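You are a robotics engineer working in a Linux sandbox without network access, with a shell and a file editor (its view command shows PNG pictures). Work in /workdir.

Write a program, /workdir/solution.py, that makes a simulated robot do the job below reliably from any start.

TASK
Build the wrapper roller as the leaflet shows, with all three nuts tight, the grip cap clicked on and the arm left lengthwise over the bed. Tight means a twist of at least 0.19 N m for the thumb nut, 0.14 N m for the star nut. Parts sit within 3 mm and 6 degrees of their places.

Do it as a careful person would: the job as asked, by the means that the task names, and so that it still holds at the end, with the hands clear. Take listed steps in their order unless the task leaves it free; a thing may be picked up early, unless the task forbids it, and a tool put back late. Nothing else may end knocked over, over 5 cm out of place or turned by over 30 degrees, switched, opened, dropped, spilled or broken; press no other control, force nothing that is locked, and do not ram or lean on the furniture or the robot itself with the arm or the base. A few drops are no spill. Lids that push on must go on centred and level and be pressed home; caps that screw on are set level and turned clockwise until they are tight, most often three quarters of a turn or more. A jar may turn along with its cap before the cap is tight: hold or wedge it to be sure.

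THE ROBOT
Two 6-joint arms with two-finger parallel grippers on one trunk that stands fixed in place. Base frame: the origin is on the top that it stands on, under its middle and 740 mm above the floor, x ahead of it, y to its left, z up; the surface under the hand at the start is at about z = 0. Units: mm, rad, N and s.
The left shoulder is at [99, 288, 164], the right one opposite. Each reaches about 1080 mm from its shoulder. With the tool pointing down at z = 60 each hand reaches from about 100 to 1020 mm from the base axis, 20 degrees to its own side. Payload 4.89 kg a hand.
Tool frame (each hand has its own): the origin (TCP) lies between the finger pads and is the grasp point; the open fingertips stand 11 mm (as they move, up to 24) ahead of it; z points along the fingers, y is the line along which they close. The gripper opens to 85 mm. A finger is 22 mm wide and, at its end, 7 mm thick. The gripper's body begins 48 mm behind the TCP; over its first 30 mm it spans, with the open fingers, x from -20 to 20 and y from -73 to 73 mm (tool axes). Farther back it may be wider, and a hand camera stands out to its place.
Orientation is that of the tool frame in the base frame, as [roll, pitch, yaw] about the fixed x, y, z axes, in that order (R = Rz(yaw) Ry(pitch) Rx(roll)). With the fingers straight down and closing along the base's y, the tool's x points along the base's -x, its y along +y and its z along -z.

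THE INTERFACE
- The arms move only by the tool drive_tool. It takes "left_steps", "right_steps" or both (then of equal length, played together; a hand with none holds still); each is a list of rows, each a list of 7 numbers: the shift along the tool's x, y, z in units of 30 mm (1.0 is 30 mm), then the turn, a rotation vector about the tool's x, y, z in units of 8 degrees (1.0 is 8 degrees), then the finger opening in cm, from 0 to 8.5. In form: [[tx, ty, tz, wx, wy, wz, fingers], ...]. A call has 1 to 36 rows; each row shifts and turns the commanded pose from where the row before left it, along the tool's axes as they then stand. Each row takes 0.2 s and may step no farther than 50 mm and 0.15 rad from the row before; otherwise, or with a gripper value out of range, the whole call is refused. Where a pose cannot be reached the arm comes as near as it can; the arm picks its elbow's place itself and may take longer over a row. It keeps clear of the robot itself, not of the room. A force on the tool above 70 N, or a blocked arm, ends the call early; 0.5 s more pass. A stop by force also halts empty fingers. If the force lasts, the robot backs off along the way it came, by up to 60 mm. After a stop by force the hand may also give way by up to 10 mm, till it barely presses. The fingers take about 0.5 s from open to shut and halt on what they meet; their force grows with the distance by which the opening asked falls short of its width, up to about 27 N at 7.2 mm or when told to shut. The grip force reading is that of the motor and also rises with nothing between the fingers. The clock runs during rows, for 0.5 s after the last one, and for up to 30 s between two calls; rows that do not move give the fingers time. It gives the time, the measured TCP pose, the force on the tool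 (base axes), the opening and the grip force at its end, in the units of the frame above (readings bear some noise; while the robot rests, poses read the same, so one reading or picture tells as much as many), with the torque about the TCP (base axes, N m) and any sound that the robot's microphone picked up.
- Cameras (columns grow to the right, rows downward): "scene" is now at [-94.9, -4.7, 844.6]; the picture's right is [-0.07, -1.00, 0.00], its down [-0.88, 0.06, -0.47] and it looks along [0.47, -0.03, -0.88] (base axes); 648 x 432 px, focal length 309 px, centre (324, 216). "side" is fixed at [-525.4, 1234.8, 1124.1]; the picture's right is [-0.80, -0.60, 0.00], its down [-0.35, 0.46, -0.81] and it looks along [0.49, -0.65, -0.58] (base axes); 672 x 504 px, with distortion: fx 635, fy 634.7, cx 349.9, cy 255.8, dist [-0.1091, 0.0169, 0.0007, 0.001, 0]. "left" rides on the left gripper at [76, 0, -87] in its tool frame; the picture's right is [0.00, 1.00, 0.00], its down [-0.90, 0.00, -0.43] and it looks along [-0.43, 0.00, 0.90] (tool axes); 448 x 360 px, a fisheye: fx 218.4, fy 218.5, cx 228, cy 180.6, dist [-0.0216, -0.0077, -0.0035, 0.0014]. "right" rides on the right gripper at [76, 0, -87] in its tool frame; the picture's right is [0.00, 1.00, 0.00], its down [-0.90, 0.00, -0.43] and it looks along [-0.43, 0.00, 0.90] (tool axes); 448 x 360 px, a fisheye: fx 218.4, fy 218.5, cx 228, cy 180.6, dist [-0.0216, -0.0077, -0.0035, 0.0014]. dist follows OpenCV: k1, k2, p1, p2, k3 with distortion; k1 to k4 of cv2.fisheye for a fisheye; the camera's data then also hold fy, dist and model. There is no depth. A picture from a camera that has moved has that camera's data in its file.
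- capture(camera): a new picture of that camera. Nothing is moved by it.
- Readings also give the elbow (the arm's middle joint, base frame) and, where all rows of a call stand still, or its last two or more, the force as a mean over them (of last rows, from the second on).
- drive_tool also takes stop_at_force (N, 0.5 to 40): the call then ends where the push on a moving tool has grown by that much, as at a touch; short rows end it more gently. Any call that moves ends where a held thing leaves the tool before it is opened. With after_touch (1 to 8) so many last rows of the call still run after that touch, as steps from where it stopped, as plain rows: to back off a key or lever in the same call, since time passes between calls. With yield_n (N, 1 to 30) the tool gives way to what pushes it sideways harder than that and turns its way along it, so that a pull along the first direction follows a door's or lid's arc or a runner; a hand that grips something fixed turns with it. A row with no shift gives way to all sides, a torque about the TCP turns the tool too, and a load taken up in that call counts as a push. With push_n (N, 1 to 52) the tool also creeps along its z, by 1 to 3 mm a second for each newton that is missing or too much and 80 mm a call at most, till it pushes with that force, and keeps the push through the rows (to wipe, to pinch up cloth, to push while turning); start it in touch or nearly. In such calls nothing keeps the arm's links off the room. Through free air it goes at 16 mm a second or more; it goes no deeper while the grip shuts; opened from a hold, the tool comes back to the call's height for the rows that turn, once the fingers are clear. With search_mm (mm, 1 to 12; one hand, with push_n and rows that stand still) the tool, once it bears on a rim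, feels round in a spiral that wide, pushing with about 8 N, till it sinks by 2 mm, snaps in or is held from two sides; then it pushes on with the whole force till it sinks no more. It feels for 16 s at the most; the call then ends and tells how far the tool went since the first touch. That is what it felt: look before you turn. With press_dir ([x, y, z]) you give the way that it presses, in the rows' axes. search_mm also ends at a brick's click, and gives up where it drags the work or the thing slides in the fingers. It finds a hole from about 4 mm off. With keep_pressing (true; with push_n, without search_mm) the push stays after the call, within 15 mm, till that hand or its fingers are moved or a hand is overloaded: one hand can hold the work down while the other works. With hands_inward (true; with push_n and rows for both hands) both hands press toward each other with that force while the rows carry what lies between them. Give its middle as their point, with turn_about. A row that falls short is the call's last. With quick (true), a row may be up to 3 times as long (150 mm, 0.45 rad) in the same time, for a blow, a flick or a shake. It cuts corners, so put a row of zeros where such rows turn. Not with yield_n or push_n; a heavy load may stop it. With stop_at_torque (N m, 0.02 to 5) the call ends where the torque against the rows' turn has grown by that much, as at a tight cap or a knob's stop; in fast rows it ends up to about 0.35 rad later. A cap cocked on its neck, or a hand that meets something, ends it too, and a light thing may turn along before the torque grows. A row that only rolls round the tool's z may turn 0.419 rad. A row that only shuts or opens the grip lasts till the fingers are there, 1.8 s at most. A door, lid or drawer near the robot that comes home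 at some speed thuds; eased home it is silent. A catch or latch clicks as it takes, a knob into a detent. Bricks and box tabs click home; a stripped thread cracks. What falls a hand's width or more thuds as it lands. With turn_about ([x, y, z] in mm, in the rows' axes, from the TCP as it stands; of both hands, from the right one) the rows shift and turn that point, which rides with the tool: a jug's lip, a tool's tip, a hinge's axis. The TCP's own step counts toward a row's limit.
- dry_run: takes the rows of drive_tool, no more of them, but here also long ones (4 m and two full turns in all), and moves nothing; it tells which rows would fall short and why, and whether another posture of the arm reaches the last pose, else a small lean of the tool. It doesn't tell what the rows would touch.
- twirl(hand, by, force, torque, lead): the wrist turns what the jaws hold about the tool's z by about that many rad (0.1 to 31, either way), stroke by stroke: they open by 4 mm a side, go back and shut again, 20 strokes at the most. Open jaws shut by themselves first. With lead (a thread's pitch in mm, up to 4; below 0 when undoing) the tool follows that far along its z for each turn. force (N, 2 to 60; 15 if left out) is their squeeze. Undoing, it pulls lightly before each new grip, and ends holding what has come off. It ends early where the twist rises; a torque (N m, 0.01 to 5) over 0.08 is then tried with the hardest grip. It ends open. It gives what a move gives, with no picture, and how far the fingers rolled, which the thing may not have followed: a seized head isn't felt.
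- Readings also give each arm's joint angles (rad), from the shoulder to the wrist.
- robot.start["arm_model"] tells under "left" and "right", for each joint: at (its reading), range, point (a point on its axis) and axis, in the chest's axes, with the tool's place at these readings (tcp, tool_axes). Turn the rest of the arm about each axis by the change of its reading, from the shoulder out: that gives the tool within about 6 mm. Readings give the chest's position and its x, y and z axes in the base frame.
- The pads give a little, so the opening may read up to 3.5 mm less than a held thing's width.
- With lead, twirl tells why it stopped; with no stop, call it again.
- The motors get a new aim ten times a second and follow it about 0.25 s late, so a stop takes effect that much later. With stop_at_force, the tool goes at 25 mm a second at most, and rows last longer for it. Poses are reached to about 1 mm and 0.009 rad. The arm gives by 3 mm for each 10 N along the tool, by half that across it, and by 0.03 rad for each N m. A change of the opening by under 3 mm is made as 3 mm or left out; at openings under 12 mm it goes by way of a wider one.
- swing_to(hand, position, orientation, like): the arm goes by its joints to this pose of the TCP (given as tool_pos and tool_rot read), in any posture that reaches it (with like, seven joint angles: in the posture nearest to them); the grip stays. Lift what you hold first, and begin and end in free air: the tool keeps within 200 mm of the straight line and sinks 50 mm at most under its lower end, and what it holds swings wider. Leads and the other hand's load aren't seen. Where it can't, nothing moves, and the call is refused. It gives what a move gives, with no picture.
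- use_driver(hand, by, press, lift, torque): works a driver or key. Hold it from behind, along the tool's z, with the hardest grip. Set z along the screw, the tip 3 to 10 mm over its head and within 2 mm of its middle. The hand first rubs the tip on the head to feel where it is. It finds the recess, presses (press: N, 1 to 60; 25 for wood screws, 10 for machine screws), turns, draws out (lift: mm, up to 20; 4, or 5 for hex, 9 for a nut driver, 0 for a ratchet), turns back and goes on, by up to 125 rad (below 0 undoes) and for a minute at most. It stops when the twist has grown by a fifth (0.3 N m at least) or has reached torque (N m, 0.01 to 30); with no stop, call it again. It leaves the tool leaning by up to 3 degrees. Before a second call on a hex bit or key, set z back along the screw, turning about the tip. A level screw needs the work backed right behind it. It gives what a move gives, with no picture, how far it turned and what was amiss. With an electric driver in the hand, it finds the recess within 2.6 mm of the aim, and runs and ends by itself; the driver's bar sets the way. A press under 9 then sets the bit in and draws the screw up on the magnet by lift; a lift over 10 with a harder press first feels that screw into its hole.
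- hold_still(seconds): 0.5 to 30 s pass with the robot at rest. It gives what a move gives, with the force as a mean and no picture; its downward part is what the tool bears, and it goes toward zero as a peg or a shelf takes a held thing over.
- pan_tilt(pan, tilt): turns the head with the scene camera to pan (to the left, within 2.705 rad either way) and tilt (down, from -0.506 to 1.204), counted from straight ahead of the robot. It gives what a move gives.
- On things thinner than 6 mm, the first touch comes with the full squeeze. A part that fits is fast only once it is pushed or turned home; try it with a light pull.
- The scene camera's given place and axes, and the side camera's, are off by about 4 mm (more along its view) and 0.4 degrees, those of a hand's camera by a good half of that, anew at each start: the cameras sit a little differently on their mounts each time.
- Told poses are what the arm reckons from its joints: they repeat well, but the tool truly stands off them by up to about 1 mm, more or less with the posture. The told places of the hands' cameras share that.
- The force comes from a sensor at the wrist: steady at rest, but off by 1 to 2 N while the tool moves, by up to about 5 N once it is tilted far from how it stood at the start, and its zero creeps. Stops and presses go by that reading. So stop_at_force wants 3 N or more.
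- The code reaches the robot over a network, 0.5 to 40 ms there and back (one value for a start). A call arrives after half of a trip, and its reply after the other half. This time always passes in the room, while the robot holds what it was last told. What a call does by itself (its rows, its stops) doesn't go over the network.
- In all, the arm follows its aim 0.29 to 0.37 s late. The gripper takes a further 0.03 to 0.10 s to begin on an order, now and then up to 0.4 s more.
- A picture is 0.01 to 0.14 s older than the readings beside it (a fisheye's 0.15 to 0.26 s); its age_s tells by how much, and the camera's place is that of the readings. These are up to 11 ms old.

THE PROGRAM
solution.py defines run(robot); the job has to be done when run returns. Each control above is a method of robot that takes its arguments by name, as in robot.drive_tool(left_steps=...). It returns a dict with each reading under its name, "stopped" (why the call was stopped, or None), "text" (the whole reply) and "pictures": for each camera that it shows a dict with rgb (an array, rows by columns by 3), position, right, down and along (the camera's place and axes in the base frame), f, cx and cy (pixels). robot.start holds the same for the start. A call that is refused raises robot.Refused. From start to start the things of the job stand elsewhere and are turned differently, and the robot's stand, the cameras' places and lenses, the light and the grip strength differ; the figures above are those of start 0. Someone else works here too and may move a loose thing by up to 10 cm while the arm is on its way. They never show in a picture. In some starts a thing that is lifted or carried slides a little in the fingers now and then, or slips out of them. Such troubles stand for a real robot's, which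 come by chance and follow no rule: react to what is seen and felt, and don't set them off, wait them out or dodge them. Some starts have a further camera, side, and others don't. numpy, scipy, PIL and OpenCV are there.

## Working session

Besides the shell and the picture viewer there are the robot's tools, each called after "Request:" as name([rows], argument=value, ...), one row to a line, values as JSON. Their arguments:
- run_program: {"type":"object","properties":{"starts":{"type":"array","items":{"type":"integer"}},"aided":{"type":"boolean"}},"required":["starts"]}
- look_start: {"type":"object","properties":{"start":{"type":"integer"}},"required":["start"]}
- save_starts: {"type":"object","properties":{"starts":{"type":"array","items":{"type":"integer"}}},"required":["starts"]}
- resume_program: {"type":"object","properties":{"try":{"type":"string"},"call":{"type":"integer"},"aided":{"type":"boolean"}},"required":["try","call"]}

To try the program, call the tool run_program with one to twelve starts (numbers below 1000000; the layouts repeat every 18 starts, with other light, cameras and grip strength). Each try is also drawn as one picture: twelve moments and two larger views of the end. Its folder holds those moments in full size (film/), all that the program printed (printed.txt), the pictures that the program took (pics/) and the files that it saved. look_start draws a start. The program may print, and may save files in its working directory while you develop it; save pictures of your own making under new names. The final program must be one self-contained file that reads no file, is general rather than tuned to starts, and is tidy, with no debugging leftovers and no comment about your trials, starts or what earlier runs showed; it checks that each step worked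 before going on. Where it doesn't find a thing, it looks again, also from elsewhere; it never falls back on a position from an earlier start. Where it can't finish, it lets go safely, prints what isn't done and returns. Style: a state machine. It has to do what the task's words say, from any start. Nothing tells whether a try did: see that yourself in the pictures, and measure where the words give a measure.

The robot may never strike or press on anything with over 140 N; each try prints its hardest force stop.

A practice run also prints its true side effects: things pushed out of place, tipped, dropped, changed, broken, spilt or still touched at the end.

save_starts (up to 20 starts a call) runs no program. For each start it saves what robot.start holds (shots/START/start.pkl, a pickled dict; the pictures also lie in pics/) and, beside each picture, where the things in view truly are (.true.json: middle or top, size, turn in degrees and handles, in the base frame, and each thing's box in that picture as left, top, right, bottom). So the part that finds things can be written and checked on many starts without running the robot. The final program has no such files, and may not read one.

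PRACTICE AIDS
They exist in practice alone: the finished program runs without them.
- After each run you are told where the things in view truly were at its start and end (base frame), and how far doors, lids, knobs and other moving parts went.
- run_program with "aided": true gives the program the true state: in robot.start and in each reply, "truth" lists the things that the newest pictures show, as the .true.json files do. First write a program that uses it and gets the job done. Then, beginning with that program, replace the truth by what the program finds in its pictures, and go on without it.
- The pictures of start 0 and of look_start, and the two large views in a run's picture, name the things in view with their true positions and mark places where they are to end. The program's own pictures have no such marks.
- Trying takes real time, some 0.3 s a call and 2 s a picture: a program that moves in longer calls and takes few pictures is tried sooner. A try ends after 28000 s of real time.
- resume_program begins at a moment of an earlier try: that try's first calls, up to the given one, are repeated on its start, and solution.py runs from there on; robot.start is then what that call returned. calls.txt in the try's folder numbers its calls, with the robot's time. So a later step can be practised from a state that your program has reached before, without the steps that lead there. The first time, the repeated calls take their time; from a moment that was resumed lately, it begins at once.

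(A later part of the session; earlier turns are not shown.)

```bash
cd /workdir && ls && wc -l src/*.py && cat dryplan.py && cat mk.py
```

```text
arm_dims.pkl
crop.py
det.py
dev
dims.py
dims2.py
dryplan.py
ev1.pkl
ev1.py
ev2.py
fits.py
lay.py
leads.py
leaf.py
lib.py
loc.py
loc2.py
mk.py
mont.py
neigh.py
neigh2.py
off.py
offs.py
ortho.py
pack.py
pics
pics.py
runs
sheet.py
shots
solution.py
src
src_bak_025
src_bak_029
src_bak_031
src_bak_032
start0
sub.py
summ.py
t1.py
t2.py
t3.py
up.py
v
    84 src/a_head.py
   266 src/b_shapes.py
   531 src/c_vision.py
   306 src/d_motion.py
   311 src/e_plan.py
   565 src/f_job.py
  2063 total
# offline check of the planner on the true layouts
from lib import *
class Fake:
    class Refused(Exception): pass
    def __init__(s,st): s.start=pickle.load(open(f'shots/{st}/start.pkl','rb'))
    def dry_run(s,**k): return dict(text='every row is in reach')
def fake_follow(self,legs,speed=1): self.pose=legs[-1](1)
Hand.follow=fake_follow; Hand.look=lambda s:1
def setup(st):
    T=truth(st); job=Assembly(Fake(st)); b=job.bench
    t=[t for t in T if t['name']=='roller bed'][0]; b.bed=place(*t['centre'][:2],0,t['yaw']*DEG)@shift(-155); b.leaflet=place(t['centre'][0]+105,t['centre'][1]+10)
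    for k in KINDS.values():
        for t in T:
            if t['name']==NAME[k.name]: b.loose.append(Part(k,place(*t['centre'][:2],0,(t['yaw']+90*(k.name=='drum'))*DEG)@k.first_rest()@shift(*((-146,-3,0) if k.name=='swing arm' else (0,0,0)))))
    job.surveyed=job.calibrated=True
    for h in job.hands: h.pose=h.rest(45*DEG)
    return job
def one(job,out):
    b=job.bench; job.find()
    try:
        job.plan()
        h=job.hand; h.pose=b.seat(job.step)@job.goal@job.grasp; h.opening=job.width+8; h.draw_back((60,32,16),b.room(job.part))
        lean=round(tilt_of(job.part.pose@job.grasp@DOWN)/DEG)
        out.append(h.side[0]+(str(lean) if lean else '')+(f'g{job.gap:.0f}' if job.gap else ''))
        if abs(job.other(h).posture(job.other(h).pose)[0])/DEG//1 not in(44,45): out[-1]+='*'
        if job.step.aside: job.part.pose=b.seat(job.todo.pop(0))@job.goal; job.part.score=2; out[-1]+='>'+str(job.part.middle()[:2].round().astype(int)).replace(' ',',').replace('[,','[').replace(',,',','); return None
        if job.part.kind.stand: b.stands[job.part.kind.name]=Shape(job.part.kind.stand).at(job.part.pose)
        return True
    except Setback as e:
        out.append('X('+job.step.name+':'+str(e)[:12]+')')
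        b.loose.append(job.part); job.lost_at=None
        return False
def advance(job):
    b=job.bench; b.loose.remove(job.part)
    if job.step.kind is ARM: b.arm=b.seat(job.step)
    b.fitted.append(job.todo.pop(0)); job.detours=0
if __name__=='__main__':
  for st in map(int,sys.argv[1:]):
    job=setup(st); t0=time.time(); out=[]; arm,=job.bench.all_loose(ARM)
    for hand in job.hands[::-1]:
        spots={fork:apply(arm.pose,(fork,0,FORK_TOP)) for fork in FORKS}; n=''
        for fork in sorted(FORKS,key=lambda fork:abs(np.hypot(*(spots[fork]-hand.shoulder)[:2])-450)):
            job.use(hand,spots[fork]); k=len(list(job.look_at(spots[fork],((-135,0,80),(-90,20,170),(-45,0,80),(45,0,80),(90,-15,150),(135,0,80))))); n+='io'[fork>100]+str(k)
            if k>=4: break
        out.append(n)
    while job.todo:
        if one(job,out) is not None: advance(job)
    print(st,*out,round(time.time()-t0),flush=True)
"""mk.py [final] [stop=N] [snap=RUN:CALL[:STATE]] [exp=FILE]"""
import sys,glob,pickle,zlib,base64
A=dict((a.split('=')+[1])[:2] for a in sys.argv[1:])
src='\n\n\n'.join(open(f).read().strip('\n') for f in sorted(glob.glob('src/?_*.py')))+'\n'
def snaps(run):
    out=[]
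    with open(run+'/snaps.pkl','rb') as f:
        while True:
            try: out.append(pickle.load(f))
            except EOFError: return out
if 'final' not in A:
    extra=''
    if 'stop' in A: extra+=f"STOP_AT={A['stop']}\n"
    if 'snap' in A:
        run,call,*st=A['snap'].split(':'); run=glob.glob(f'runs/{run}*')[0]
        d=[d for d in snaps(run) if d['n']==int(call) and (not st or d['state']==st[0])][0]
        print(run,d['state'],d['n'],'step',d['todo'][:1])
        extra+=f"SNAP={base64.b64encode(zlib.compress(pickle.dumps(d)))!r}\n"
    if 'exp' in A: extra+=open(A['exp']).read()+'\n'
    src+=open('dev/hooks.py').read().replace('#EXTRA\n',extra)
open('solution.py','w').write(src); compile(src,'solution.py','exec')
```

```bash
cd /workdir && cat src/a_head.py src/b_shapes.py
```

```text
"""Builds the wrapper roller with a two-armed robot.

The program is a state machine (class Assembly). It surveys the table with the hand cameras,
calibrates them on the swing arm, and then takes each part through FIND, PICK, CARRY, INSERT,
FASTEN and VERIFY, in the order of the leaflet. Things are located by laying the edges of
measured models on the pictures. Units: mm, rad, N. A pose is a 4 x 4 matrix in the base frame.
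"""
import copy
import enum
import functools
import itertools
import math
from dataclasses import dataclass, field

import cv2
import numpy as np
from scipy.ndimage import gaussian_filter1d
from scipy.spatial.distance import cdist
from scipy.spatial.transform import Rotation

DEG = math.pi / 180
SIDES = ("left", "right")


class Setback(Exception):
    """Something did not go as planned."""


# ---------------------------------------------------------------------------------------------
# Poses
# ---------------------------------------------------------------------------------------------

def shift(x=0.0, y=0.0, z=0.0):
    pose = np.eye(4)
    pose[:3, 3] = x, y, z
    return pose


def turn(x=0.0, y=0.0, z=0.0):
    pose = np.eye(4)
    pose[:3, :3] = cv2.Rodrigues(np.array([x, y, z], float))[0]
    return pose


def place(x, y, z=0.0, yaw=0.0):
    return shift(x, y, z) @ turn(z=yaw)


def inverse(pose):
    back = np.eye(4)
    back[:3, :3] = pose[:3, :3].T
    back[:3, 3] = -pose[:3, 3] @ pose[:3, :3]
    return back


def apply(pose, points):
    return np.asarray(points, float) @ pose[:3, :3].T + pose[:3, 3]


def raised(pose, height):
    return shift(z=height) @ pose


def rotation_of(pose):
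    return Rotation.from_matrix(pose[:3, :3]).as_rotvec()


def yaw_of(pose):
    return math.atan2(pose[1, 0], pose[0, 0])


def tilt_of(pose):
    return math.acos(np.clip(pose[2, 2], -1, 1))


def wrap(angle):
    return (angle + math.pi) % (2 * math.pi) - math.pi


def apart(a, b):
    """Distance between two poses, seen from above."""
    return float(np.hypot(*(a[:2, 3] - b[:2, 3])))


# ---------------------------------------------------------------------------------------------
# Shapes
# ---------------------------------------------------------------------------------------------

def spread(low, high, step):
    count = max(2, int((high - low) / step))
    return low + (high - low) * (np.arange(count) + 0.5) / count


class Box:
    """A box along the axes of its frame."""

    def __init__(self, xs, ys, zs):
        self.low, self.high = np.sort(np.array([xs, ys, zs], float), axis=1).T

    def edges(self, eye, step):
        for a in range(3):
            b, c = (a + 1) % 3, (a + 2) % 3
            along = spread(self.low[a], self.high[a], step)
            for side_b, side_c in itertools.product((self.low, self.high), repeat=2):
                points = np.empty((len(along), 3))
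                points[:, a], points[:, b], points[:, c] = along, side_b[b], side_c[c]
                yield points, np.tile(np.eye(3)[a], (len(along), 1))

    def hides(self, points, eye):
        way = eye - points + 1e-9
        a, b = (self.low + 0.02 - points) / way, (self.high - 0.02 - points) / way
        enter, leave = np.minimum(a, b).max(1), np.maximum(a, b).min(1)
        return (enter < leave) & (leave > 0) & (enter < 1)

    def distance(self, points):
        out = np.maximum(self.low - points, points - self.high)
        return np.linalg.norm(np.maximum(out, 0), axis=1) + np.minimum(out.max(1), 0)


class Cylinder:
    """A cylinder along the z axis of its frame, with or without a bore."""

    def __init__(self, radius, zs, at=(0, 0), bore=0.0):
        self.radius, (self.low, self.high), self.bore = radius, zs, bore
        self.at = np.array(at, float)

    def ring(self, radius, z, step):
        a = np.linspace(0, 2 * math.pi, max(16, int(2 * math.pi * radius / step)), endpoint=False)
        points = np.c_[self.at + radius * np.c_[np.cos(a), np.sin(a)], np.full(len(a), z)]
        return points, np.c_[-np.sin(a), np.cos(a), 0 * a]

    def mouth(self, eye, step):
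        return self.ring(self.bore, self.high if eye[2] > self.low else self.low, step)

    def edges(self, eye, step):
        yield self.ring(self.radius, self.low, step)
        yield self.ring(self.radius, self.high, step)
        if self.bore:
            yield self.mouth(eye, step)
        to_eye = eye[:2] - self.at
        heading = math.atan2(to_eye[1], to_eye[0])
        half = math.acos(min(1.0, self.radius / (np.hypot(*to_eye) + 1e-9)))
        z = spread(self.low, self.high, step)
        for a in (heading - half, heading + half):
            foot = self.at + self.radius * np.array([math.cos(a), math.sin(a)])
            yield np.c_[np.tile(foot, (len(z), 1)), z], np.tile([0.0, 0.0, 1.0], (len(z), 1))

    def hides(self, points, eye):
        way, out = eye - points + 1e-9, points[:, :2] - self.at
        a, b = (way[:, :2] ** 2).sum(1), (out * way[:, :2]).sum(1)
        room = b * b - a * ((out ** 2).sum(1) - (self.radius - 0.02) ** 2)
        root = np.sqrt(np.maximum(room, 0))
        low, high = [(z - points[:, 2]) / way[:, 2] for z in (self.low + 0.02, self.high - 0.02)]
        enter = np.maximum((-b - root) / a, np.minimum(low, high))
        leave = np.minimum((-b + root) / a, np.maximum(low, high))
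        return (room > 0) & (enter < leave) & (leave > 0) & (enter < 1)

    def distance(self, points):
        out = np.c_[np.linalg.norm(points[:, :2] - self.at, axis=1) - self.radius,
                    np.maximum(self.low - points[:, 2], points[:, 2] - self.high)]
        return np.linalg.norm(np.maximum(out, 0), axis=1) + np.minimum(out.max(1), 0)


class Hole(Cylinder):
    """A hole through another solid: only its mouth shows."""

    def __init__(self, radius, zs, at=(0, 0)):
        super().__init__(0.0, zs, at, bore=radius)

    def edges(self, eye, step):
        yield self.mouth(eye, step)

    def hides(self, points, eye):
        return np.zeros(len(points), bool)


class Star(Cylinder):
    """A cylinder with six lobes, one of them on the x axis."""

    def __init__(self, radius, zs, lobe, bore):
        super().__init__(radius - lobe, zs, bore=bore)
        self.lobe = lobe

    def edges(self, eye, step):
        a = np.linspace(0, 2 * math.pi, max(36, int(7 * self.radius / step)), endpoint=False)
        rim = (self.radius + self.lobe * (1 + np.cos(6 * a))) * np.exp(1j * a)
        way = np.roll(rim, -1) - np.roll(rim, 1)
        way /= abs(way)
        z = self.high if eye[2] > self.low else self.low
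        yield np.c_[rim.real, rim.imag, np.full(len(a), z)], np.c_[way.real, way.imag, 0 * a]
        yield self.mouth(eye, step)

    def distance(self, points):
        return super().distance(points) - self.lobe


class Balls:
    """Balls, as rows of x, y, z and radius; only to keep clear of."""

    def __init__(self, balls):
        self.balls = balls

    def distance(self, points):
        return (cdist(points, self.balls[:, :3]) - self.balls[:, 3]).min(1)


class Shape:
    """A rigid group of solids, kept as pairs of a frame and the solids that lie in it."""

    def __init__(self, *solids, groups=()):
        self.groups = ([(np.eye(4), solids)] if solids else []) + list(groups)

    def __add__(self, other):
        return Shape(groups=self.groups + other.groups)

    def at(self, pose):
        return Shape(groups=[(pose @ frame, solids) for frame, solids in self.groups])

    def hides(self, points, eye):
        hidden = np.zeros(len(points), bool)
        for frame, solids in self.groups:
            back = inverse(frame)
            local, local_eye = apply(back, points), apply(back, eye)
            for solid in solids:
                hidden |= solid.hides(local, local_eye)
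        return hidden

    def distance(self, points):
        nearest = np.full(len(points), np.inf)
        for frame, solids in self.groups:
            local = apply(inverse(frame), points)
            for solid in solids:
                nearest = np.minimum(nearest, solid.distance(local))
        return nearest

    def edges(self, eye, step):
        """Points on all edges, their directions, and the number of the edge of each."""
        points, ways = [], []
        for frame, solids in self.groups:
            local_eye = apply(inverse(frame), eye)
            for solid in solids:
                for on, way in solid.edges(local_eye, step):
                    points.append(apply(frame, on))
                    ways.append(way @ frame[:3, :3].T)
        numbers = np.repeat(np.arange(len(points)), [len(on) for on in points])
        return np.vstack(points), np.vstack(ways), numbers

    def points(self, step=8.0):
        """Points all over the outside, as seen from above and from below."""
        return np.vstack([self.edges(np.array(eye), step)[0] for eye in ([1e3, 0, 1e3], [0, 1e3, -1e3])])


# ---------------------------------------------------------------------------------------------
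# The parts. An upright part has its origin in the middle of its foot. The swing arm has its
# origin under the hub, x toward the handle post and y toward the rear bar. The bed has its
# origin on the table under the pivot stud, and x along its length.
# ---------------------------------------------------------------------------------------------

BED_TOP, BED_LENGTH, BED_WIDTH = 10.0, 380.0, 150.0
PIVOT_INSET, PIVOT_SHOULDER, PIVOT_TOP = 35.0, 48.3, 61.0
FORKS, FORK_TOP, POCKET_FLOOR = (52.1, 238.1), 29.5, 3.0
PIN_Y, STUD_TOP = 22.0, 48.7
MIDDLE, BAR_Y, BAR_TOP, WIPER_PIN_TOP = 145.1, 31.0, 13.0, 26.4
POST, BOSS_TOP, HANDLE_FOOT, POST_SHOULDER, POST_TOP = 290.1, 12.5, 14.0, 97.4, 107.0
HUB_TOP = 21.5


def swing_arm():
    solids = [Cylinder(14.8, (0, HUB_TOP), bore=6.6),
              Box((12, FORKS[0] - 9), (-9, 9), (0, 6)),
              Box((FORKS[1] + 9, POST - 13), (-9, 9), (0, 6)),
              Box((FORKS[0] + 7.4, FORKS[1] - 7.4), (BAR_Y - 6.7, BAR_Y + 6.9), (0, BAR_TOP)),
              Cylinder(16.9, (0, BOSS_TOP), (POST, 0)),
              Cylinder(6, (BOSS_TOP - 2, POST_SHOULDER), (POST, 0)),
              Cylinder(3, (POST_SHOULDER - 2, POST_TOP), (POST, 0))]
    for x, side in itertools.product(FORKS, (-1, 1)):
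        solids += [Box((x - 7, x + 7), (11.7 * side, 31.7 * side), (0, FORK_TOP)),
                   Box((x + 7.3 * side, x + 10.3 * side), (-16, 16), (0, 6)),
                   Cylinder(2.6, (FORK_TOP - 2, STUD_TOP if side > 0 else 37.5), (x, PIN_Y * side))]
    solids += [Cylinder(2.9, (BAR_TOP - 2, WIPER_PIN_TOP), (MIDDLE + x, BAR_Y)) for x in (-40, 40)]
    return Shape(*solids)


UP, SIDE, EDGE, OVER = (0, 0, 1), (1, 0, 0), (0, 1, 0), (0, 0, -1)    # directions in a part
ASKEW = (0.66, 0, 0.75)            # of a nut that lies on the rims of its hub and its wheel


@dataclass(eq=False)
class Kind:
    """A kind of part: what it looks like and how it may lie."""
    name: str
    shape: Shape
    colour: str
    fold: int                      # it looks alike this many times in a turn about z; 0 if round
    flips: bool = False            # whether it looks alike upside down
    ups: tuple = (UP,)             # which of its directions may point up after a fall
    stand: Box = None              # what it lies on at first
    hull: np.ndarray = field(init=False)

    def __post_init__(self):
        self.hull = self.shape.points()

    def middle(self):
        return (self.hull.min(0) + self.hull.max(0)) / 2

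    def rest(self, up=UP):
        """Its pose on the table when one of its directions points up."""
        axis = np.cross(up, UP) if any(up[:2]) else np.array(EDGE)
        pose = turn(*math.acos(up[2]) * axis / np.linalg.norm(axis))
        return raised(pose, -apply(pose, self.hull)[:, 2].min())

    def first_rest(self):
        return shift(z=-self.stand.low[2]) if self.stand else self.rest()

    def spun(self, *turns):
        """A turn about its middle."""
        return shift(*self.middle()) @ turn(*turns) @ shift(*-self.middle())

    def likenesses(self):
        """The turns about its z axis after which it looks alike."""
        return [turn(z=yaw * DEG) for yaw in np.arange(0, 360, 360 / (self.fold or 24))]


PLATE = Shape(Box((-PIVOT_INSET, BED_LENGTH - PIVOT_INSET), (-BED_WIDTH / 2, BED_WIDTH / 2),
                  (0, BED_TOP)))
PIVOT = Shape(Cylinder(5.9, (BED_TOP - 2, PIVOT_SHOULDER)), Cylinder(3.8, (46, PIVOT_TOP)))
LEAFLET = Shape(Box((0, 2), (-210, 210), (0, 303))).at(turn(y=30 * DEG))
BEHIND_LEAFLET = Shape(Box((30, 215), (-215, 215), (0, 50)), Box((215, 400), (-1500, 1500), (0, 900)))
NEIGHBOURS = Shape(                # the work places on both sides: x from the leaflet, y from the bed's middle
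    Box((-340, 300), (555, 1500), (0, 60)), Box((-30, 300), (730, 1500), (0, 290)),
    Box((-480, 300), (-1500, -690), (0, 130)))
KINDS = {kind.name: kind for kind in (
    Kind("swing arm", swing_arm(), "red", 1, stand=Box((40, 247), (-41, 41), (-12, 0))),
    Kind("collar", Shape(Cylinder(15.7, (0, 8), bore=6.5)), "yellow", 0, True, (UP, SIDE)),
    Kind("star nut", Shape(Star(14.7, (5, 17), 1.2, 4.1), Cylinder(8.6, (0, 6), bore=4.1)),
         "dark", 6, False, (UP, SIDE, OVER, ASKEW)),
    Kind("bearing block", Shape(Box((-7, 7), (-11, -6.5), (0, 26.5)), Box((-7, 7), (6.5, 11), (0, 26.5)),
                                Box((-7, 7), (-6.5, 6.5), (0, 4.6))), "green", 2, False, (UP, SIDE, EDGE, OVER)),
    Kind("wiper", Shape(Box((-64.8, 64.8), (-7, 7), (0, 26)), *[Hole(3.6, (0, 26), (x, 0)) for x in (-40, 40)]),
         "blue", 2, True, (UP, EDGE)),
    Kind("drum", Shape(Cylinder(19.2, (-79.6, 79.6)), Cylinder(4.5, (-99, 99))).at(turn(y=90 * DEG)),
         "grey", 2, stand=Box((-61, 61), (-25, 25), (-27.3, -11))),
    Kind("cover", Shape(Box((-7.7, 7.7), (-32, 32), (0, 10)), *[Hole(3.4, (0, 10), (0, y)) for y in (-PIN_Y, PIN_Y)]),
         "dark", 2, True, (UP, SIDE)),
    Kind("thumb nut", Shape(Cylinder(12.8, (6, 15), bore=3.1), Cylinder(6, (0, 7), bore=3.1)),
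         "grey", 0, False, (UP, SIDE, OVER, ASKEW)),
    Kind("grip", Shape(Cylinder(15.8, (0, 75), bore=6.5)), "brown", 0, True, (UP, SIDE)),
    Kind("cap", Shape(Cylinder(11.9, (0, 11.6)), Hole(4.3, (0, 0))), "red", 0, False, (UP, SIDE, OVER)),
)}
ARM = KINDS["swing arm"]
```

```bash
cd /workdir && nproc && (python3 dryplan.py 0 1 2 3 4 5 6 7 8 > v/dp0.txt 2>&1 & python3 dryplan.py 9 10 11 12 13 14 15 16 17 > v/dp1.txt 2>&1 & ) ; cat src/f_job.py
```

```text
2
# ---------------------------------------------------------------------------------------------
# The state machine
# ---------------------------------------------------------------------------------------------

class State(enum.Enum):
    SURVEY = enum.auto()           # find the bed, the leaflet and the swing arm
    CALIBRATE = enum.auto()        # learn how the hand cameras sit, and find the other parts
    FIND = enum.auto()             # choose the next step's part
    SEARCH = enum.auto()           # look for a part that is missing
    PLAN = enum.auto()             # choose a hand and a grasp
    PICK = enum.auto()
    CARRY = enum.auto()
    SET_DOWN = enum.auto()         # leave a part on the table, to take it anew
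    INSERT = enum.auto()
    FASTEN = enum.auto()           # screw a nut down and tight
    PRESS = enum.auto()            # click the cap on
    VERIFY = enum.auto()
    INSPECT = enum.auto()          # see whether the swing arm lies along the bed
    STRAIGHTEN = enum.auto()
    RECOVER = enum.auto()
    FINISH = enum.auto()           # let go, stand clear and report
    STOP = enum.auto()


MOST_SETBACKS, MOST_DETOURS = 8, 14            # for one step


class Assembly:
    def __init__(self, robot):
        self.robot = robot
        self.hands = [Hand(robot, side) for side in SIDES]
        self.hand = self.hands[0]  # the one that works
        self.bench = Bench(self.hands)
        self.todo = leaflet_steps()
        self.views = []            # of the latest survey, each with the hand that took it
        self.part = None           # the part in work, at the pose at which it last lay
        self.grasp = None          # the tool in that part's frame, as planned
        self.width = 0.0           # of the part between the pads
        self.goal = None           # where the part is to be let go, relative to its seat
        self.gap = 0.0             # how far over its seat that is
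        self.held = None           # the part in the tool's frame, while it is in the fingers
        self.lost_at = None        # the point near which a missing part should be
        self.surveyed = self.calibrated = self.lengthwise = False
        self.setbacks = self.detours = 0
        self.survey_offsets = itertools.cycle([(0, 0), (130, 40), (50, -70), (-90, 60), (180, -30)])
        self.dice = np.random.default_rng(0)

    @property
    def step(self):
        return self.todo[0]

    def steps_left(self):
        return [step for step in self.todo if not step.aside]

    def run(self, state=State.SURVEY):
        while state is not State.STOP:
            try:
                state = getattr(self, state.name.lower())()
            except (Setback, self.robot.Refused) as why:
                print(f"{state.name}: {why}")
                state = State.STOP if state is State.FINISH else State.RECOVER

    # Shared moves

    def other(self, hand):
        return self.hands[1 - self.hands.index(hand)]

    def rest_pose(self, hand, spot=None):
        """Where a hand waits so that the other can work at a spot."""
        poses = [hand.rest(heading * DEG) for heading in (45, 110, 10)]
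        if spot is None:
            return poses[0]
        column = spot + np.linspace((0, 0, 0), (0, 0, 400), 9)
        return max(poses, key=lambda pose: min(hand.body(pose).distance(column).min(), 130))

    def use(self, hand, spot=None):
        """Only one hand works at a time; the other waits out of its way."""
        other = self.other(hand)
        rest = self.rest_pose(other, spot)
        if apart(other.pose, rest) > 20:
            other.opening = FULL_OPENING
            if not other.try_travel(rest, self.bench.room(idle=Shape()), tries=3):
                hand.try_travel(self.rest_pose(hand), self.bench.room(idle=Shape()), tries=6)
                other.travel(rest, self.bench.room(idle=Shape()))
        self.hand, self.bench.idle = hand, other.body(rest)
        return hand

    def nearest_hand(self, point):
        return self.use(min(self.hands, key=lambda hand: np.linalg.norm(hand.shoulder - point)), point)

    def look_around(self):
        """Pictures of the whole table, each time from other places."""
        self.views = []
        offset = np.minimum(next(self.survey_offsets), 70 if self.bench.leaflet is None else np.inf)
        for hand in self.hands:
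            self.use(hand).opening = FULL_OPENING
            ys = (540, 310, 80) if hand.side == "left" else (-580, -350, -120)
            for spot in [(450, y) for y in ys] + [(220, y) for y in ys[:0:-1]] + [(260, ys[0])]:
                tool = turn(y=15 * DEG) @ DOWN
                pose = shift(*spot + offset, 400) @ shift(*-apply(tool, MOUNT[:3, 3])) @ tool
                if hand.try_travel(pose, self.bench.room()):
                    self.views.append((hand, hand.look()))
        return [view for _, view in self.views]

    def look_at(self, point, stances):
        """Pictures of a point from those stances that the hand can take: a roll, a lean, a distance."""
        hand = self.hand
        hand.opening = FULL_OPENING
        heading = hand.posture(shift(*point) @ DOWN)[0]
        for roll, lean, back in stances:
            toward = place(*point, heading + roll * DEG) @ turn(y=lean * DEG) @ DOWN
            if any(hand.try_travel(toward @ shift(z=-back - more), self.bench.room()) for more in (0, 50, 100)):
                yield hand.look()

    def look_down(self, point, back, count):
        stances = [(roll, 0, back) for roll in (0, 90, -90, 150)] + [(0, -25, back), (0, 20, back)]
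        return list(itertools.islice(self.look_at(point, stances), count))

    def sort_out(self, views, kinds):
        """Notes the parts of these kinds that the views show lying as they were laid out."""
        bench, views = self.bench, self.bench.masked(views)
        found = distinct([part for kind in kinds for part in find_parts(views, kind, [kind.first_rest()], bench.unknown)])
        for kind in kinds:
            wanted = sum(step.kind is kind for step in self.todo)
            bench.loose += [part for part in found if part.kind is kind and part.score > 0.45][:wanted]

    def find_seat(self, view):
        self.surveyed = self.bench.locate(view, self.step)
        if not self.surveyed:
            raise Setback(f"the seat of the {self.step.name} is not where it was")

    def holding(self):
        return self.held is not None and abs(self.hand.width - self.width) < 6

    def take_hold(self, tool):
        """Feels its way to a pose at which the part lies between the fingers, and shuts them."""
        if self.hand.feel((tool - self.hand.pose)[:3, 3], 8, 5):
            raise Setback(f"the fingers met something on the way to the {self.part.kind.name}")
        self.hand.set_fingers(self.width - 12 if self.width > 40 else 0.0)
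        if not -4.5 < self.hand.width - self.width < 3:
            raise Setback(f"the fingers closed to {self.hand.width:.0f} mm on the {self.part.kind.name}")

    def let_go(self, wider):
        """Opens the fingers a little and draws the hand back."""
        self.hand.set_fingers(self.hand.width + wider)
        self.held = None
        self.hand.draw_back((LOOK_BACK, HOVER, HOVER / 2), self.bench.room())

    # States

    def survey(self):
        bench = self.bench
        for hand in self.hands * (bench.bed is None):
            hand.move(raised(hand.pose, max(0.0, 330 - hand.pose[2, 3])))
        views = self.look_around()
        bed = find_bed(views, bench.bed)
        if bench.leaflet is None:
            bench.leaflet = find_leaflet(views, bed)
        bench.move_bed(bed)
        if bench.arm is not None:
            bench.find_swing(views)
        self.surveyed = True
        if self.calibrated:
            return State.FIND
        bench.loose = []
        self.sort_out(views, [ARM])
        if not bench.loose:
            raise Setback("the swing arm was not found")
        return State.CALIBRATE

    def calibrate(self):
        arm, = self.bench.loose
        stances = (-135, 0, 80), (-90, 20, 170), (-45, 0, 80), (45, 0, 80), (90, -15, 150), (135, 0, 80)
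        for hand in self.hands[::-1]:
            spots = {fork: apply(arm.pose, (fork, 0, FORK_TOP)) for fork in FORKS}
            for fork in sorted(FORKS, key=lambda fork: abs(np.hypot(*(spots[fork] - hand.shoulder)[:2]) - 450)):
                self.use(hand, spots[fork])
                views = list(self.look_at(spots[fork], stances))
                if len(views) >= 4:
                    hand.mount, arm.pose = find_mount(views, arm, fork)
                    break
        self.calibrated, self.setbacks = True, 0
        for hand, view in self.views:
            view.correct(hand.mount)
        self.sort_out([view for _, view in self.views], [kind for kind in KINDS.values() if kind is not ARM])
        return State.FIND

    def find(self):
        if not (self.surveyed and self.calibrated):
            return State.SURVEY
        if not self.todo:
            return State.INSPECT
        parts = self.bench.all_loose(self.step.kind)
        if self.lost_at is not None or not parts:
            return State.SEARCH
        self.part = max(parts, key=lambda part: part.score)
        return State.PLAN

    def rests(self, kind):
        """How a part may lie on its stand, on the table or on the bed."""
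        rests = [raised(kind.rest(up), height) for up in kind.ups for height in (0, BED_TOP)]
        return rests + [kind.first_rest()] * bool(kind.stand)

    def search_near(self, point):
        """The step's part, if close pictures show it near a point: lying about, or on the way to its seat."""
        step, kind, seat = self.step, self.step.kind, self.bench.seat(self.step)
        self.nearest_hand(point)
        views = self.bench.masked(self.look_down(point * (1, 1, 0), 150, 3))
        found = [part for view in views for part in sightings(view, kind, self.rests(kind), self.bench.unknown)]
        found = sorted(found, key=lambda part: -part.score)[:12]
        if np.hypot(*(apply(seat, kind.middle()) - point)[:2]) < 90:
            found += [Part(kind, raised(seat, height) @ turn(z=yaw * DEG))
                      for height in np.arange(0, step.entry + 3, 3) for yaw in ((0, 20, 40) if kind.fold == 6 else (0,))]
        return pinpoint(views, found) if views else None

    def search(self):
        """Looks near where a part was lost, and failing that wherever there seems to be one."""
        step, kind, point, self.lost_at = self.step, self.step.kind, self.lost_at, None
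        part = None if point is None else self.search_near(point)
        if part is None:
            rests = self.rests(kind) if self.setbacks else [kind.first_rest()]
            leads = find_parts(self.bench.masked(self.look_around()), kind, rests, self.bench.unknown)
            part = next(filter(None, (self.search_near(lead.middle()) for lead in leads[:5])), None)
        if part is None and not self.bench.all_loose(kind):
            raise Setback(f"no {kind.name} is in sight")
        if part is not None and not step.torque and self.seated(part.pose):
            return self.step_done(part.pose)
        self.bench.loose += [part] * (part is not None)
        return State.FIND

    def plan(self):
        """A part that has tumbled, or that no grasp takes to its seat, is first put down elsewhere."""
        part, up = self.part, lying(self.part.pose)
        if up == UP and self.choose_grasp(self.step):
            return State.PICK
        self.detours += 1
        for new in ((up,) if up == UP else (next_up(part.kind, up), up)) * (self.detours <= MOST_DETOURS):
            for spot in self.bench.free_spots(part, new):
                step = self.bench.aside(part, spot)
                if self.choose_grasp(step):
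                    self.todo.insert(0, step)
                    return State.PICK
        self.bench.loose.remove(part)
        self.lost_at = part.middle()
        raise Setback(f"no hand can take the {self.step.name}")

    def choose_grasp(self, step):
        """Chooses a hand, a grasp and a goal for a step. Returns whether there is any."""
        part, seat = self.part, self.bench.seat(step)

        def cost(choice):
            hand, grasp, release = choice
            far = max(np.hypot(*(point - hand.shoulder)[:2]) for point in (part.middle(), seat[:3, 3]))
            return far / 20 + grasp[0] + 3 * release[1] + 12 * max(0, self.setbacks - 1) * self.dice.random()

        choices = itertools.product(self.hands, grasps(part, step), step.releases)
        for hand, (_, width, grasp), release in sorted(choices, key=cost):
            other = self.other(hand)
            room = self.bench.room(part, other.body(self.rest_pose(other, part.middle())))
            picks = pick_options(hand, part, grasp, width + SPARE, room)
            goals = picks and place_options(hand, step, seat, release, grasp, width + 4, room)
            for pose, goal in itertools.product(picks, goals):
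                self.use(hand, part.middle())
                self.grasp, self.width, self.goal, self.gap = grasp, width, goal, release[1]
                if self.rehearse(pose @ grasp, seat @ goal @ grasp, step.entry - self.gap, room):
                    part.pose = pose
                    return True
        return False

    def rehearse(self, take, leave, entry, room):
        """Whether the arm can fetch the part and bring it to its goal; at first with room to spare."""
        hand, load = self.hand, load_points(self.part.kind, self.grasp)
        lifted = shift(*apply(turn(z=hand.posture(take)[0]), (0 if self.setbacks else -8, 0, 14))) @ take
        stops = [backed(take, LOOK_BACK), take, lifted, backed(lifted, HOVER - 14)]
        hover = hover_pose(leave, entry)
        for there in itertools.islice(hand.routes(hand.pose, stops[0], self.width + SPARE, room), 3):
            fetch = there + [line(a, b) for a, b in zip(stops, stops[1:])]
            if hand.can_follow(fetch):
                backs = itertools.islice(hand.routes(stops[-1], hover, self.width, room, load), 6)
                return any(hand.can_follow(fetch + back + [line(hover, leave)]) for back in backs)
        return False

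    def pick(self):
        hand, part, step = self.hand, self.part, self.step
        if part.kind is ARM and not step.aside:                # once held, it hides the pivot stud
            for view in self.look_down(self.bench.seat(step)[:3, 3], 100, 1):
                self.find_seat(view)
        hand.opening = min(self.width + SPARE, FULL_OPENING)
        hand.travel(backed(part.pose @ self.grasp, LOOK_BACK), self.bench.room())
        self.bench.loose.remove(part)
        self.lost_at = part.middle()
        view = hand.look().behind(self.bench.fitted_parts())
        seen = refit(view, part, 14, np.arange(-3, 4) * 3 * DEG if part.kind.fold or lying(part.pose) != UP else (0.0,))
        if seen.quality * colour_match(view, part.kind, seen.pose) * min(1.0, seen.seen / 0.35) < 0.33:
            raise Setback(f"the {part.kind.name} is no longer where it was")
        part.pose = seen.pose
        hand.move(backed(part.pose @ self.grasp, HOVER))
        self.take_hold(part.pose @ self.grasp)
        self.held, self.lost_at = inverse(hand.pose) @ part.pose, None
        self.held = shift(y=-apply(self.held, self.grasp[:3, 3])[1]) @ self.held
        self.check_hold(hand.look(), slides=())
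        if part.kind.stand:
            self.bench.stands.setdefault(part.kind.name, Shape(part.kind.stand).at(part.pose))
        off = self.off_goal()
        on_stud = not step.aside and np.hypot(*off[:2]) < 3 and off[2] < step.entry - 1
        if on_stud and (step.torque or step.push):
            return State.FASTEN if step.torque else State.PRESS
        lifted = raised(hand.pose, max(14, on_stud * (step.entry + 5 - off[2])))
        hand.follow([line(hand.pose, lifted), line(lifted, backed(lifted, HOVER - 14))], 0.4)
        return State.CARRY

    def tool_goal(self):
        return self.bench.seat(self.step) @ self.goal @ inverse(self.held)

    def off_goal(self):
        """Where the held part is, from where it is to be let go."""
        return (self.hand.pose @ self.held - self.bench.seat(self.step) @ self.goal)[:3, 3]

    def carry(self):
        load = load_points(self.part.kind, inverse(self.held))
        self.hand.travel(hover_pose(self.tool_goal(), self.step.entry - self.gap), self.bench.room(), load)
        return State.SET_DOWN if self.step.aside else State.INSERT

    def approach(self, height):
        """Brings the held part over its goal, and then straight down to a height over it."""
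        above = raised(self.tool_goal(), height)
        over = raised(above, max(0.0, self.hand.pose[2, 3] - above[2, 3]))
        self.hand.follow([line(self.hand.pose, over), line(over, above)], 0.5)

    def set_down(self):
        self.approach(min(15, self.off_goal()[2]))
        self.hand.lower((0, 0, -2) - self.off_goal(), 4)
        self.part.pose, self.part.score = self.bench.seat(self.todo.pop(0)) @ self.goal, 1.0
        self.let_go(12)
        self.bench.loose.append(self.part)
        return State.FIND

    def check_hold(self, view, slides=(2.0, 4.5, 7.0)):
        """Sees how the part sits between the pads; it may have slid down by about one of these lengths."""
        hand, kind = self.hand, self.part.kind
        pose, frame = hand.pose @ self.held, hand.pose @ shift(z=fingertip(hand.width) - 6)
        frame = frame @ turn(y=math.atan2(-frame[2, 0], -frame[2, 2]))
        turns = [0.03, 0.05, 0.03] if kind is ARM else [0, 0, 0.03]
        fit = fine_fit([view], kind.shape, pose, [2, 0.1, 2 if kind is ARM else 0.002, *turns], frame)
        merit = fit.quality + 0.06 - 0.1 * max(0.0, np.linalg.norm((fit.pose - pose)[:3, 3]) - 0.8)
        for slide in slides * (fit.seen > 0.5):
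            other = fine_fit([view], kind.shape, raised(pose, -slide), [0.1, 0.1, 2, *turns], frame)
            if other.quality > merit and other.pose[2, 3] < pose[2, 3]:
                fit, merit = other, other.quality
        if fit.quality < 0.25:
            raise Setback(f"the {kind.name} has shifted in the fingers")
        if fit.seen > 0.5 or kind is ARM:
            self.held = inverse(hand.pose) @ fit.pose

    def insert(self):
        step, gap, view = self.step, self.gap, self.hand.look()
        self.check_hold(view)
        if step.kind is not ARM:
            self.find_seat(view.behind(step.kind.shape.at(self.hand.pose @ self.held)))
        self.approach(max(step.entry - gap, 0) + 5)
        self.hand.heard = False
        if step.kind is ARM:
            self.ease_home()
        elif step.torque or step.push:
            self.tap_home(step.entry - 6, step.entry - 2)
        else:
            self.tap_home(0.0 if gap else -2.5, step.leeway)
        return State.FASTEN if step.torque else State.PRESS if step.push else State.VERIFY

    def tap_home(self, floor, enough):
        """Lowers the held part toward `floor` mm over its goal, until it is within `enough` of
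        the goal. Where it meets a rim before that, it taps around for the way in. A part that has
        slid in the fingers unseen seems to stop short, wherever it taps."""
        hand, deepest, taps, aim = self.hand, np.inf, [], np.zeros(2)
        told = hand.pose[:2, 3]                # where the tool stands while nothing pushes it aside
        for count in range(30):
            before, told = told, self.tool_goal()[:2, 3] + aim
            hand.lower(np.r_[told - before, floor - self.off_goal()[2]], 5, rise=2.5 * bool(taps))
            pushed = hand.pose[:2, 3] - told
            if self.off_goal()[2] >= enough and count % 6 == 0:
                self.check_hold(hand.look())
            height = self.off_goal()[2]
            print('tap', aim.round(1), pushed.round(1), round(height, 1))
            if height < enough or (floor < 0 and height < min(7, deepest + 1) and len(taps) > 6):
                return
            if height < deepest - 2:
                deepest, taps, middle = height, [], aim
            taps.append((told - self.tool_goal()[:2, 3] - middle, pushed))
            aim = middle + next_tap(taps)
        raise Setback(f"the {self.step.name} stuck {height:.0f} mm above its seat")

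    def ease_home(self):
        """The swing arm would turn in the fingers if its far-off hub were pushed. It goes down in
        short steps, and gives way to the forces on the hub."""
        hand, aim, missed, rise = self.hand, np.zeros(2), [], 0.0
        height = PIVOT_SHOULDER + 2 - self.step.seat[2, 3]
        hand.lower(np.r_[aim, height] - self.off_goal(), 5)
        free_force, free_torque = hand.force, hand.torque
        for _ in range(50):
            height = height if rise else max(height - 3.5, -0.5)
            hand.lower(np.r_[aim, height] - self.off_goal(), 5, rise)
            lever = hand.pose[:3, :3] @ self.held[:3, 3] / 1000
            along = lever * (lever @ (hand.force - free_force))
            push = (along + np.cross(hand.torque - free_torque, lever)) / (lever @ lever)
            print(np.round(aim,1), round(height,1), self.off_goal().round(1), push.round(1))
            if height < 1.5 and (push[2] > 0.6 or height < 0):
                return
            rise = 4.0 * (push[2] > 0.7)
            if rise and np.hypot(*push[:2]) < 0.7:
                missed.append((self.off_goal()[:2], np.zeros(2)))
                aim = next_tap(missed)
            else:
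                aim = aim + np.clip(0.4 * push[:2], -0.9, 0.9)
            if push[2] > 1.5:
                self.check_hold(hand.look())
        raise Setback("the swing arm did not go down over the pivot stud")

    def free_rolls(self, tool, opening):
        """How far the tool can roll from a pose, anticlockwise and clockwise."""
        room, turns = self.bench.room(), np.arange(1, 35) * 10 * DEG
        limits = []
        for sense in (-1, 1):
            gaps = self.hand.gaps([tool @ turn(z=sense * a) for a in turns], opening, room)
            limits.append(np.r_[0, turns][np.argmin([gap.min() > 0 for gap in gaps] + [False])])
        return limits

    def fasten(self):
        """Runs a nut down stroke by stroke until it bears, then twists it tight, twice, from fresh grips."""
        hand, step = self.hand, self.step
        off, opening = self.off_goal(), self.width + 8
        left = off[2]
        point = (self.bench.seat(step) @ self.grasp)[:3, 3] + off * (1, 1, 0)
        notch = (60 if step.kind.fold else 10) * DEG
        back, on = [notch * int(angle / notch + 0.01)
                    for angle in self.free_rolls(shift(*point - hand.pose[:3, 3]) @ hand.pose, opening)]
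        stroke = min(back + on, 240 * DEG)
        back, stops, margin = max(0.0, stroke - on), 0, 1.7
        for count in range(45):
            hand.regrip(opening, back, point + (0, 0, max(left, 0)))
            if stops:
                torque = margin * step.torque + max(0.0, -hand.torque[2])
                back, stopped = hand.screw(min(stroke, 55 * DEG), 0.0, torque, 0.03)
                margin = margin if stopped else max(1.3, margin - 0.15)
            elif count and left > 2.5:
                back, stopped = hand.screw(stroke, 0.0, 0.12, ROW_ROLL)
            else:
                back, stopped = hand.screw(stroke, step.pitch, 0.1, ROW_TURN)
            stops = stops + 1 if stopped else 0
            left -= step.pitch * back / (2 * math.pi)
            point[:2] += np.clip(0.08 * hand.force[:2], -0.5, 0.5)
            print('left',round(left,2),round(back/DEG),stops)
            if stops == 3:
                return State.VERIFY
            if left < -5:
                break
        raise Setback(f"the {step.name} did not come tight")

    def press(self):
        """The pads would slide on the cap, so the shut fingertips push it until it snaps."""
        hand = self.hand
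        hand.set_fingers(hand.width + 8)
        hand.move(raised(hand.pose, 16), 0.3)
        hand.set_fingers(0)
        for force in (25, 40):
            if not hand.heard:
                hand.feel(np.array([0, 0, -25]), force, 1.5)
        if not hand.heard:
            hand.drive([raised(hand.pose, -share * self.step.push / STIFFNESS) for share in np.r_[1:11, 9:-1:-2] / 10])
        if not hand.heard:
            raise Setback(f"the {self.step.name} did not click")
        return State.VERIFY

    def seated(self, pose):
        """Whether the step's part sits at its seat if it has this pose."""
        off = inverse(self.bench.seat(self.step)) @ pose
        level = np.hypot(*off[:2, 3]) < (5 if self.step.kind is ARM else 3) and tilt_of(off) < 5 * DEG
        return level and abs(off[2, 3]) < 1.8

    def seen_at_seat(self, view, spin):
        """The pose of the step's part, turned by about `spin`, if a view shows it at its seat."""
        step, kind = self.step, self.step.kind
        if kind is not ARM:
            self.bench.locate(view.behind(kind.shape.at(self.bench.seat(step))), step)
        seat, view = self.bench.seat(step), view.behind(self.bench.fixtures())
        pose, _ = rough_fit([view], kind.shape, seat @ spin, 2, np.arange(0, 60, 5) * DEG if kind.fold == 6 else (0,))
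        fit = fine_fit([view], kind.shape, pose, [1, 1, 1, 0.01, 0.01, 0.05])
        print('off seat',six(inverse(seat)@fit.pose))
        return fit.pose if fit.quality > 0.4 and self.seated(fit.pose) else None

    def step_done(self, pose):
        if self.step.kind is ARM:
            self.bench.arm = place(*pose[:2, 3], self.bench.seat(self.step)[2, 3], yaw_of(pose))
        self.bench.fitted.append(self.todo.pop(0))
        self.setbacks = self.detours = 0
        return State.FIND

    def verify(self):
        step, seat = self.step, self.bench.seat(self.step)
        spin = turn(z=yaw_of(inverse(seat) @ self.hand.pose @ self.held))
        self.let_go(4 if self.gap else 8)
        middle = apply(seat, step.kind.middle())
        for view in itertools.chain([self.hand.look()], self.look_at(middle, [(90, 0, 110), (-90, 0, 110)])):
            pose = self.seen_at_seat(view, spin)
            if pose is not None:
                return self.step_done(pose)
        self.lost_at = middle
        raise Setback(f"the {step.name} is not at its seat")

    def inspect(self):
        middle = apply(self.bench.arm, (MIDDLE, 0, 0))
        self.nearest_hand(middle)
        self.lengthwise = abs(self.bench.find_swing(self.look_down(middle, 200, 2))) < 0.5 * DEG
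        return State.FINISH if self.lengthwise else State.STRAIGHTEN

    def straighten(self):
        """Takes the roller by its wooden grip and swings it back along the bed."""
        bench, hold, handle = self.bench, HOLDS["grip"], self.bench.fitted[-2]
        self.part, self.width = Part(handle.kind, bench.seat(handle)), hold.width
        way = apply(bench.bed, (POST, 0, 0)) - apply(bench.arm, (POST, 0, 0))
        self.setbacks += 1
        hand = self.nearest_hand(self.part.middle())
        hand.opening = hold.width + SPARE
        for _, _, grasp in grasps(self.part, handle):
            for pose in pick_options(hand, self.part, grasp, hand.opening, bench.room()):
                if hand.try_travel(backed(pose @ grasp, LOOK_BACK), bench.room()):
                    self.take_hold(pose @ grasp)
                    hand.feel(way * (1, 1, 0), 15)
                    self.let_go(10)
                    return State.INSPECT if self.setbacks < MOST_SETBACKS else State.FINISH
        raise Setback("no hand can take the roller by its grip")

    def recover(self):
        """A part that is still held goes back to where it lay; any other is looked for."""
        self.setbacks += 1
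        if self.setbacks > MOST_SETBACKS:
            return State.FINISH
        hand = self.hand
        if self.holding():
            below = self.step.entry - self.gap + 10 - self.off_goal()[2]
            guided = below > 0 and np.hypot(*self.off_goal()[:2]) < 15 and not self.step.aside
            if guided and hand.feel(np.array([0, 0, below]), 15):
                return State.FASTEN if self.step.torque else State.VERIFY
            self.todo = [self.bench.aside(self.part, self.part.pose)] + self.steps_left()
            self.goal, self.gap = np.eye(4), 0.0
            return State.SET_DOWN if np.linalg.norm(self.off_goal()) < 20 else State.CARRY
        if self.held is not None:
            self.lost_at = apply(hand.pose @ self.held, self.part.kind.middle())
        self.todo = self.steps_left()
        if hand.pose[2, 3] < 170:
            self.let_go(6)
        self.held = None
        return State.FIND

    def finish(self):
        left = [step.name for step in self.steps_left()] + ["swing arm along the bed"] * (not self.lengthwise)
        print("Not done: " + ", ".join(left) if left else "The wrapper roller is built.")
        if self.holding():
            self.hand.feel(np.array([0, 0, -self.hand.pose[2, 3]]), 4, 5)
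            self.let_go(10)
        self.use(self.other(self.hand))
        return State.STOP


def run(robot):
    Assembly(robot).run()
```

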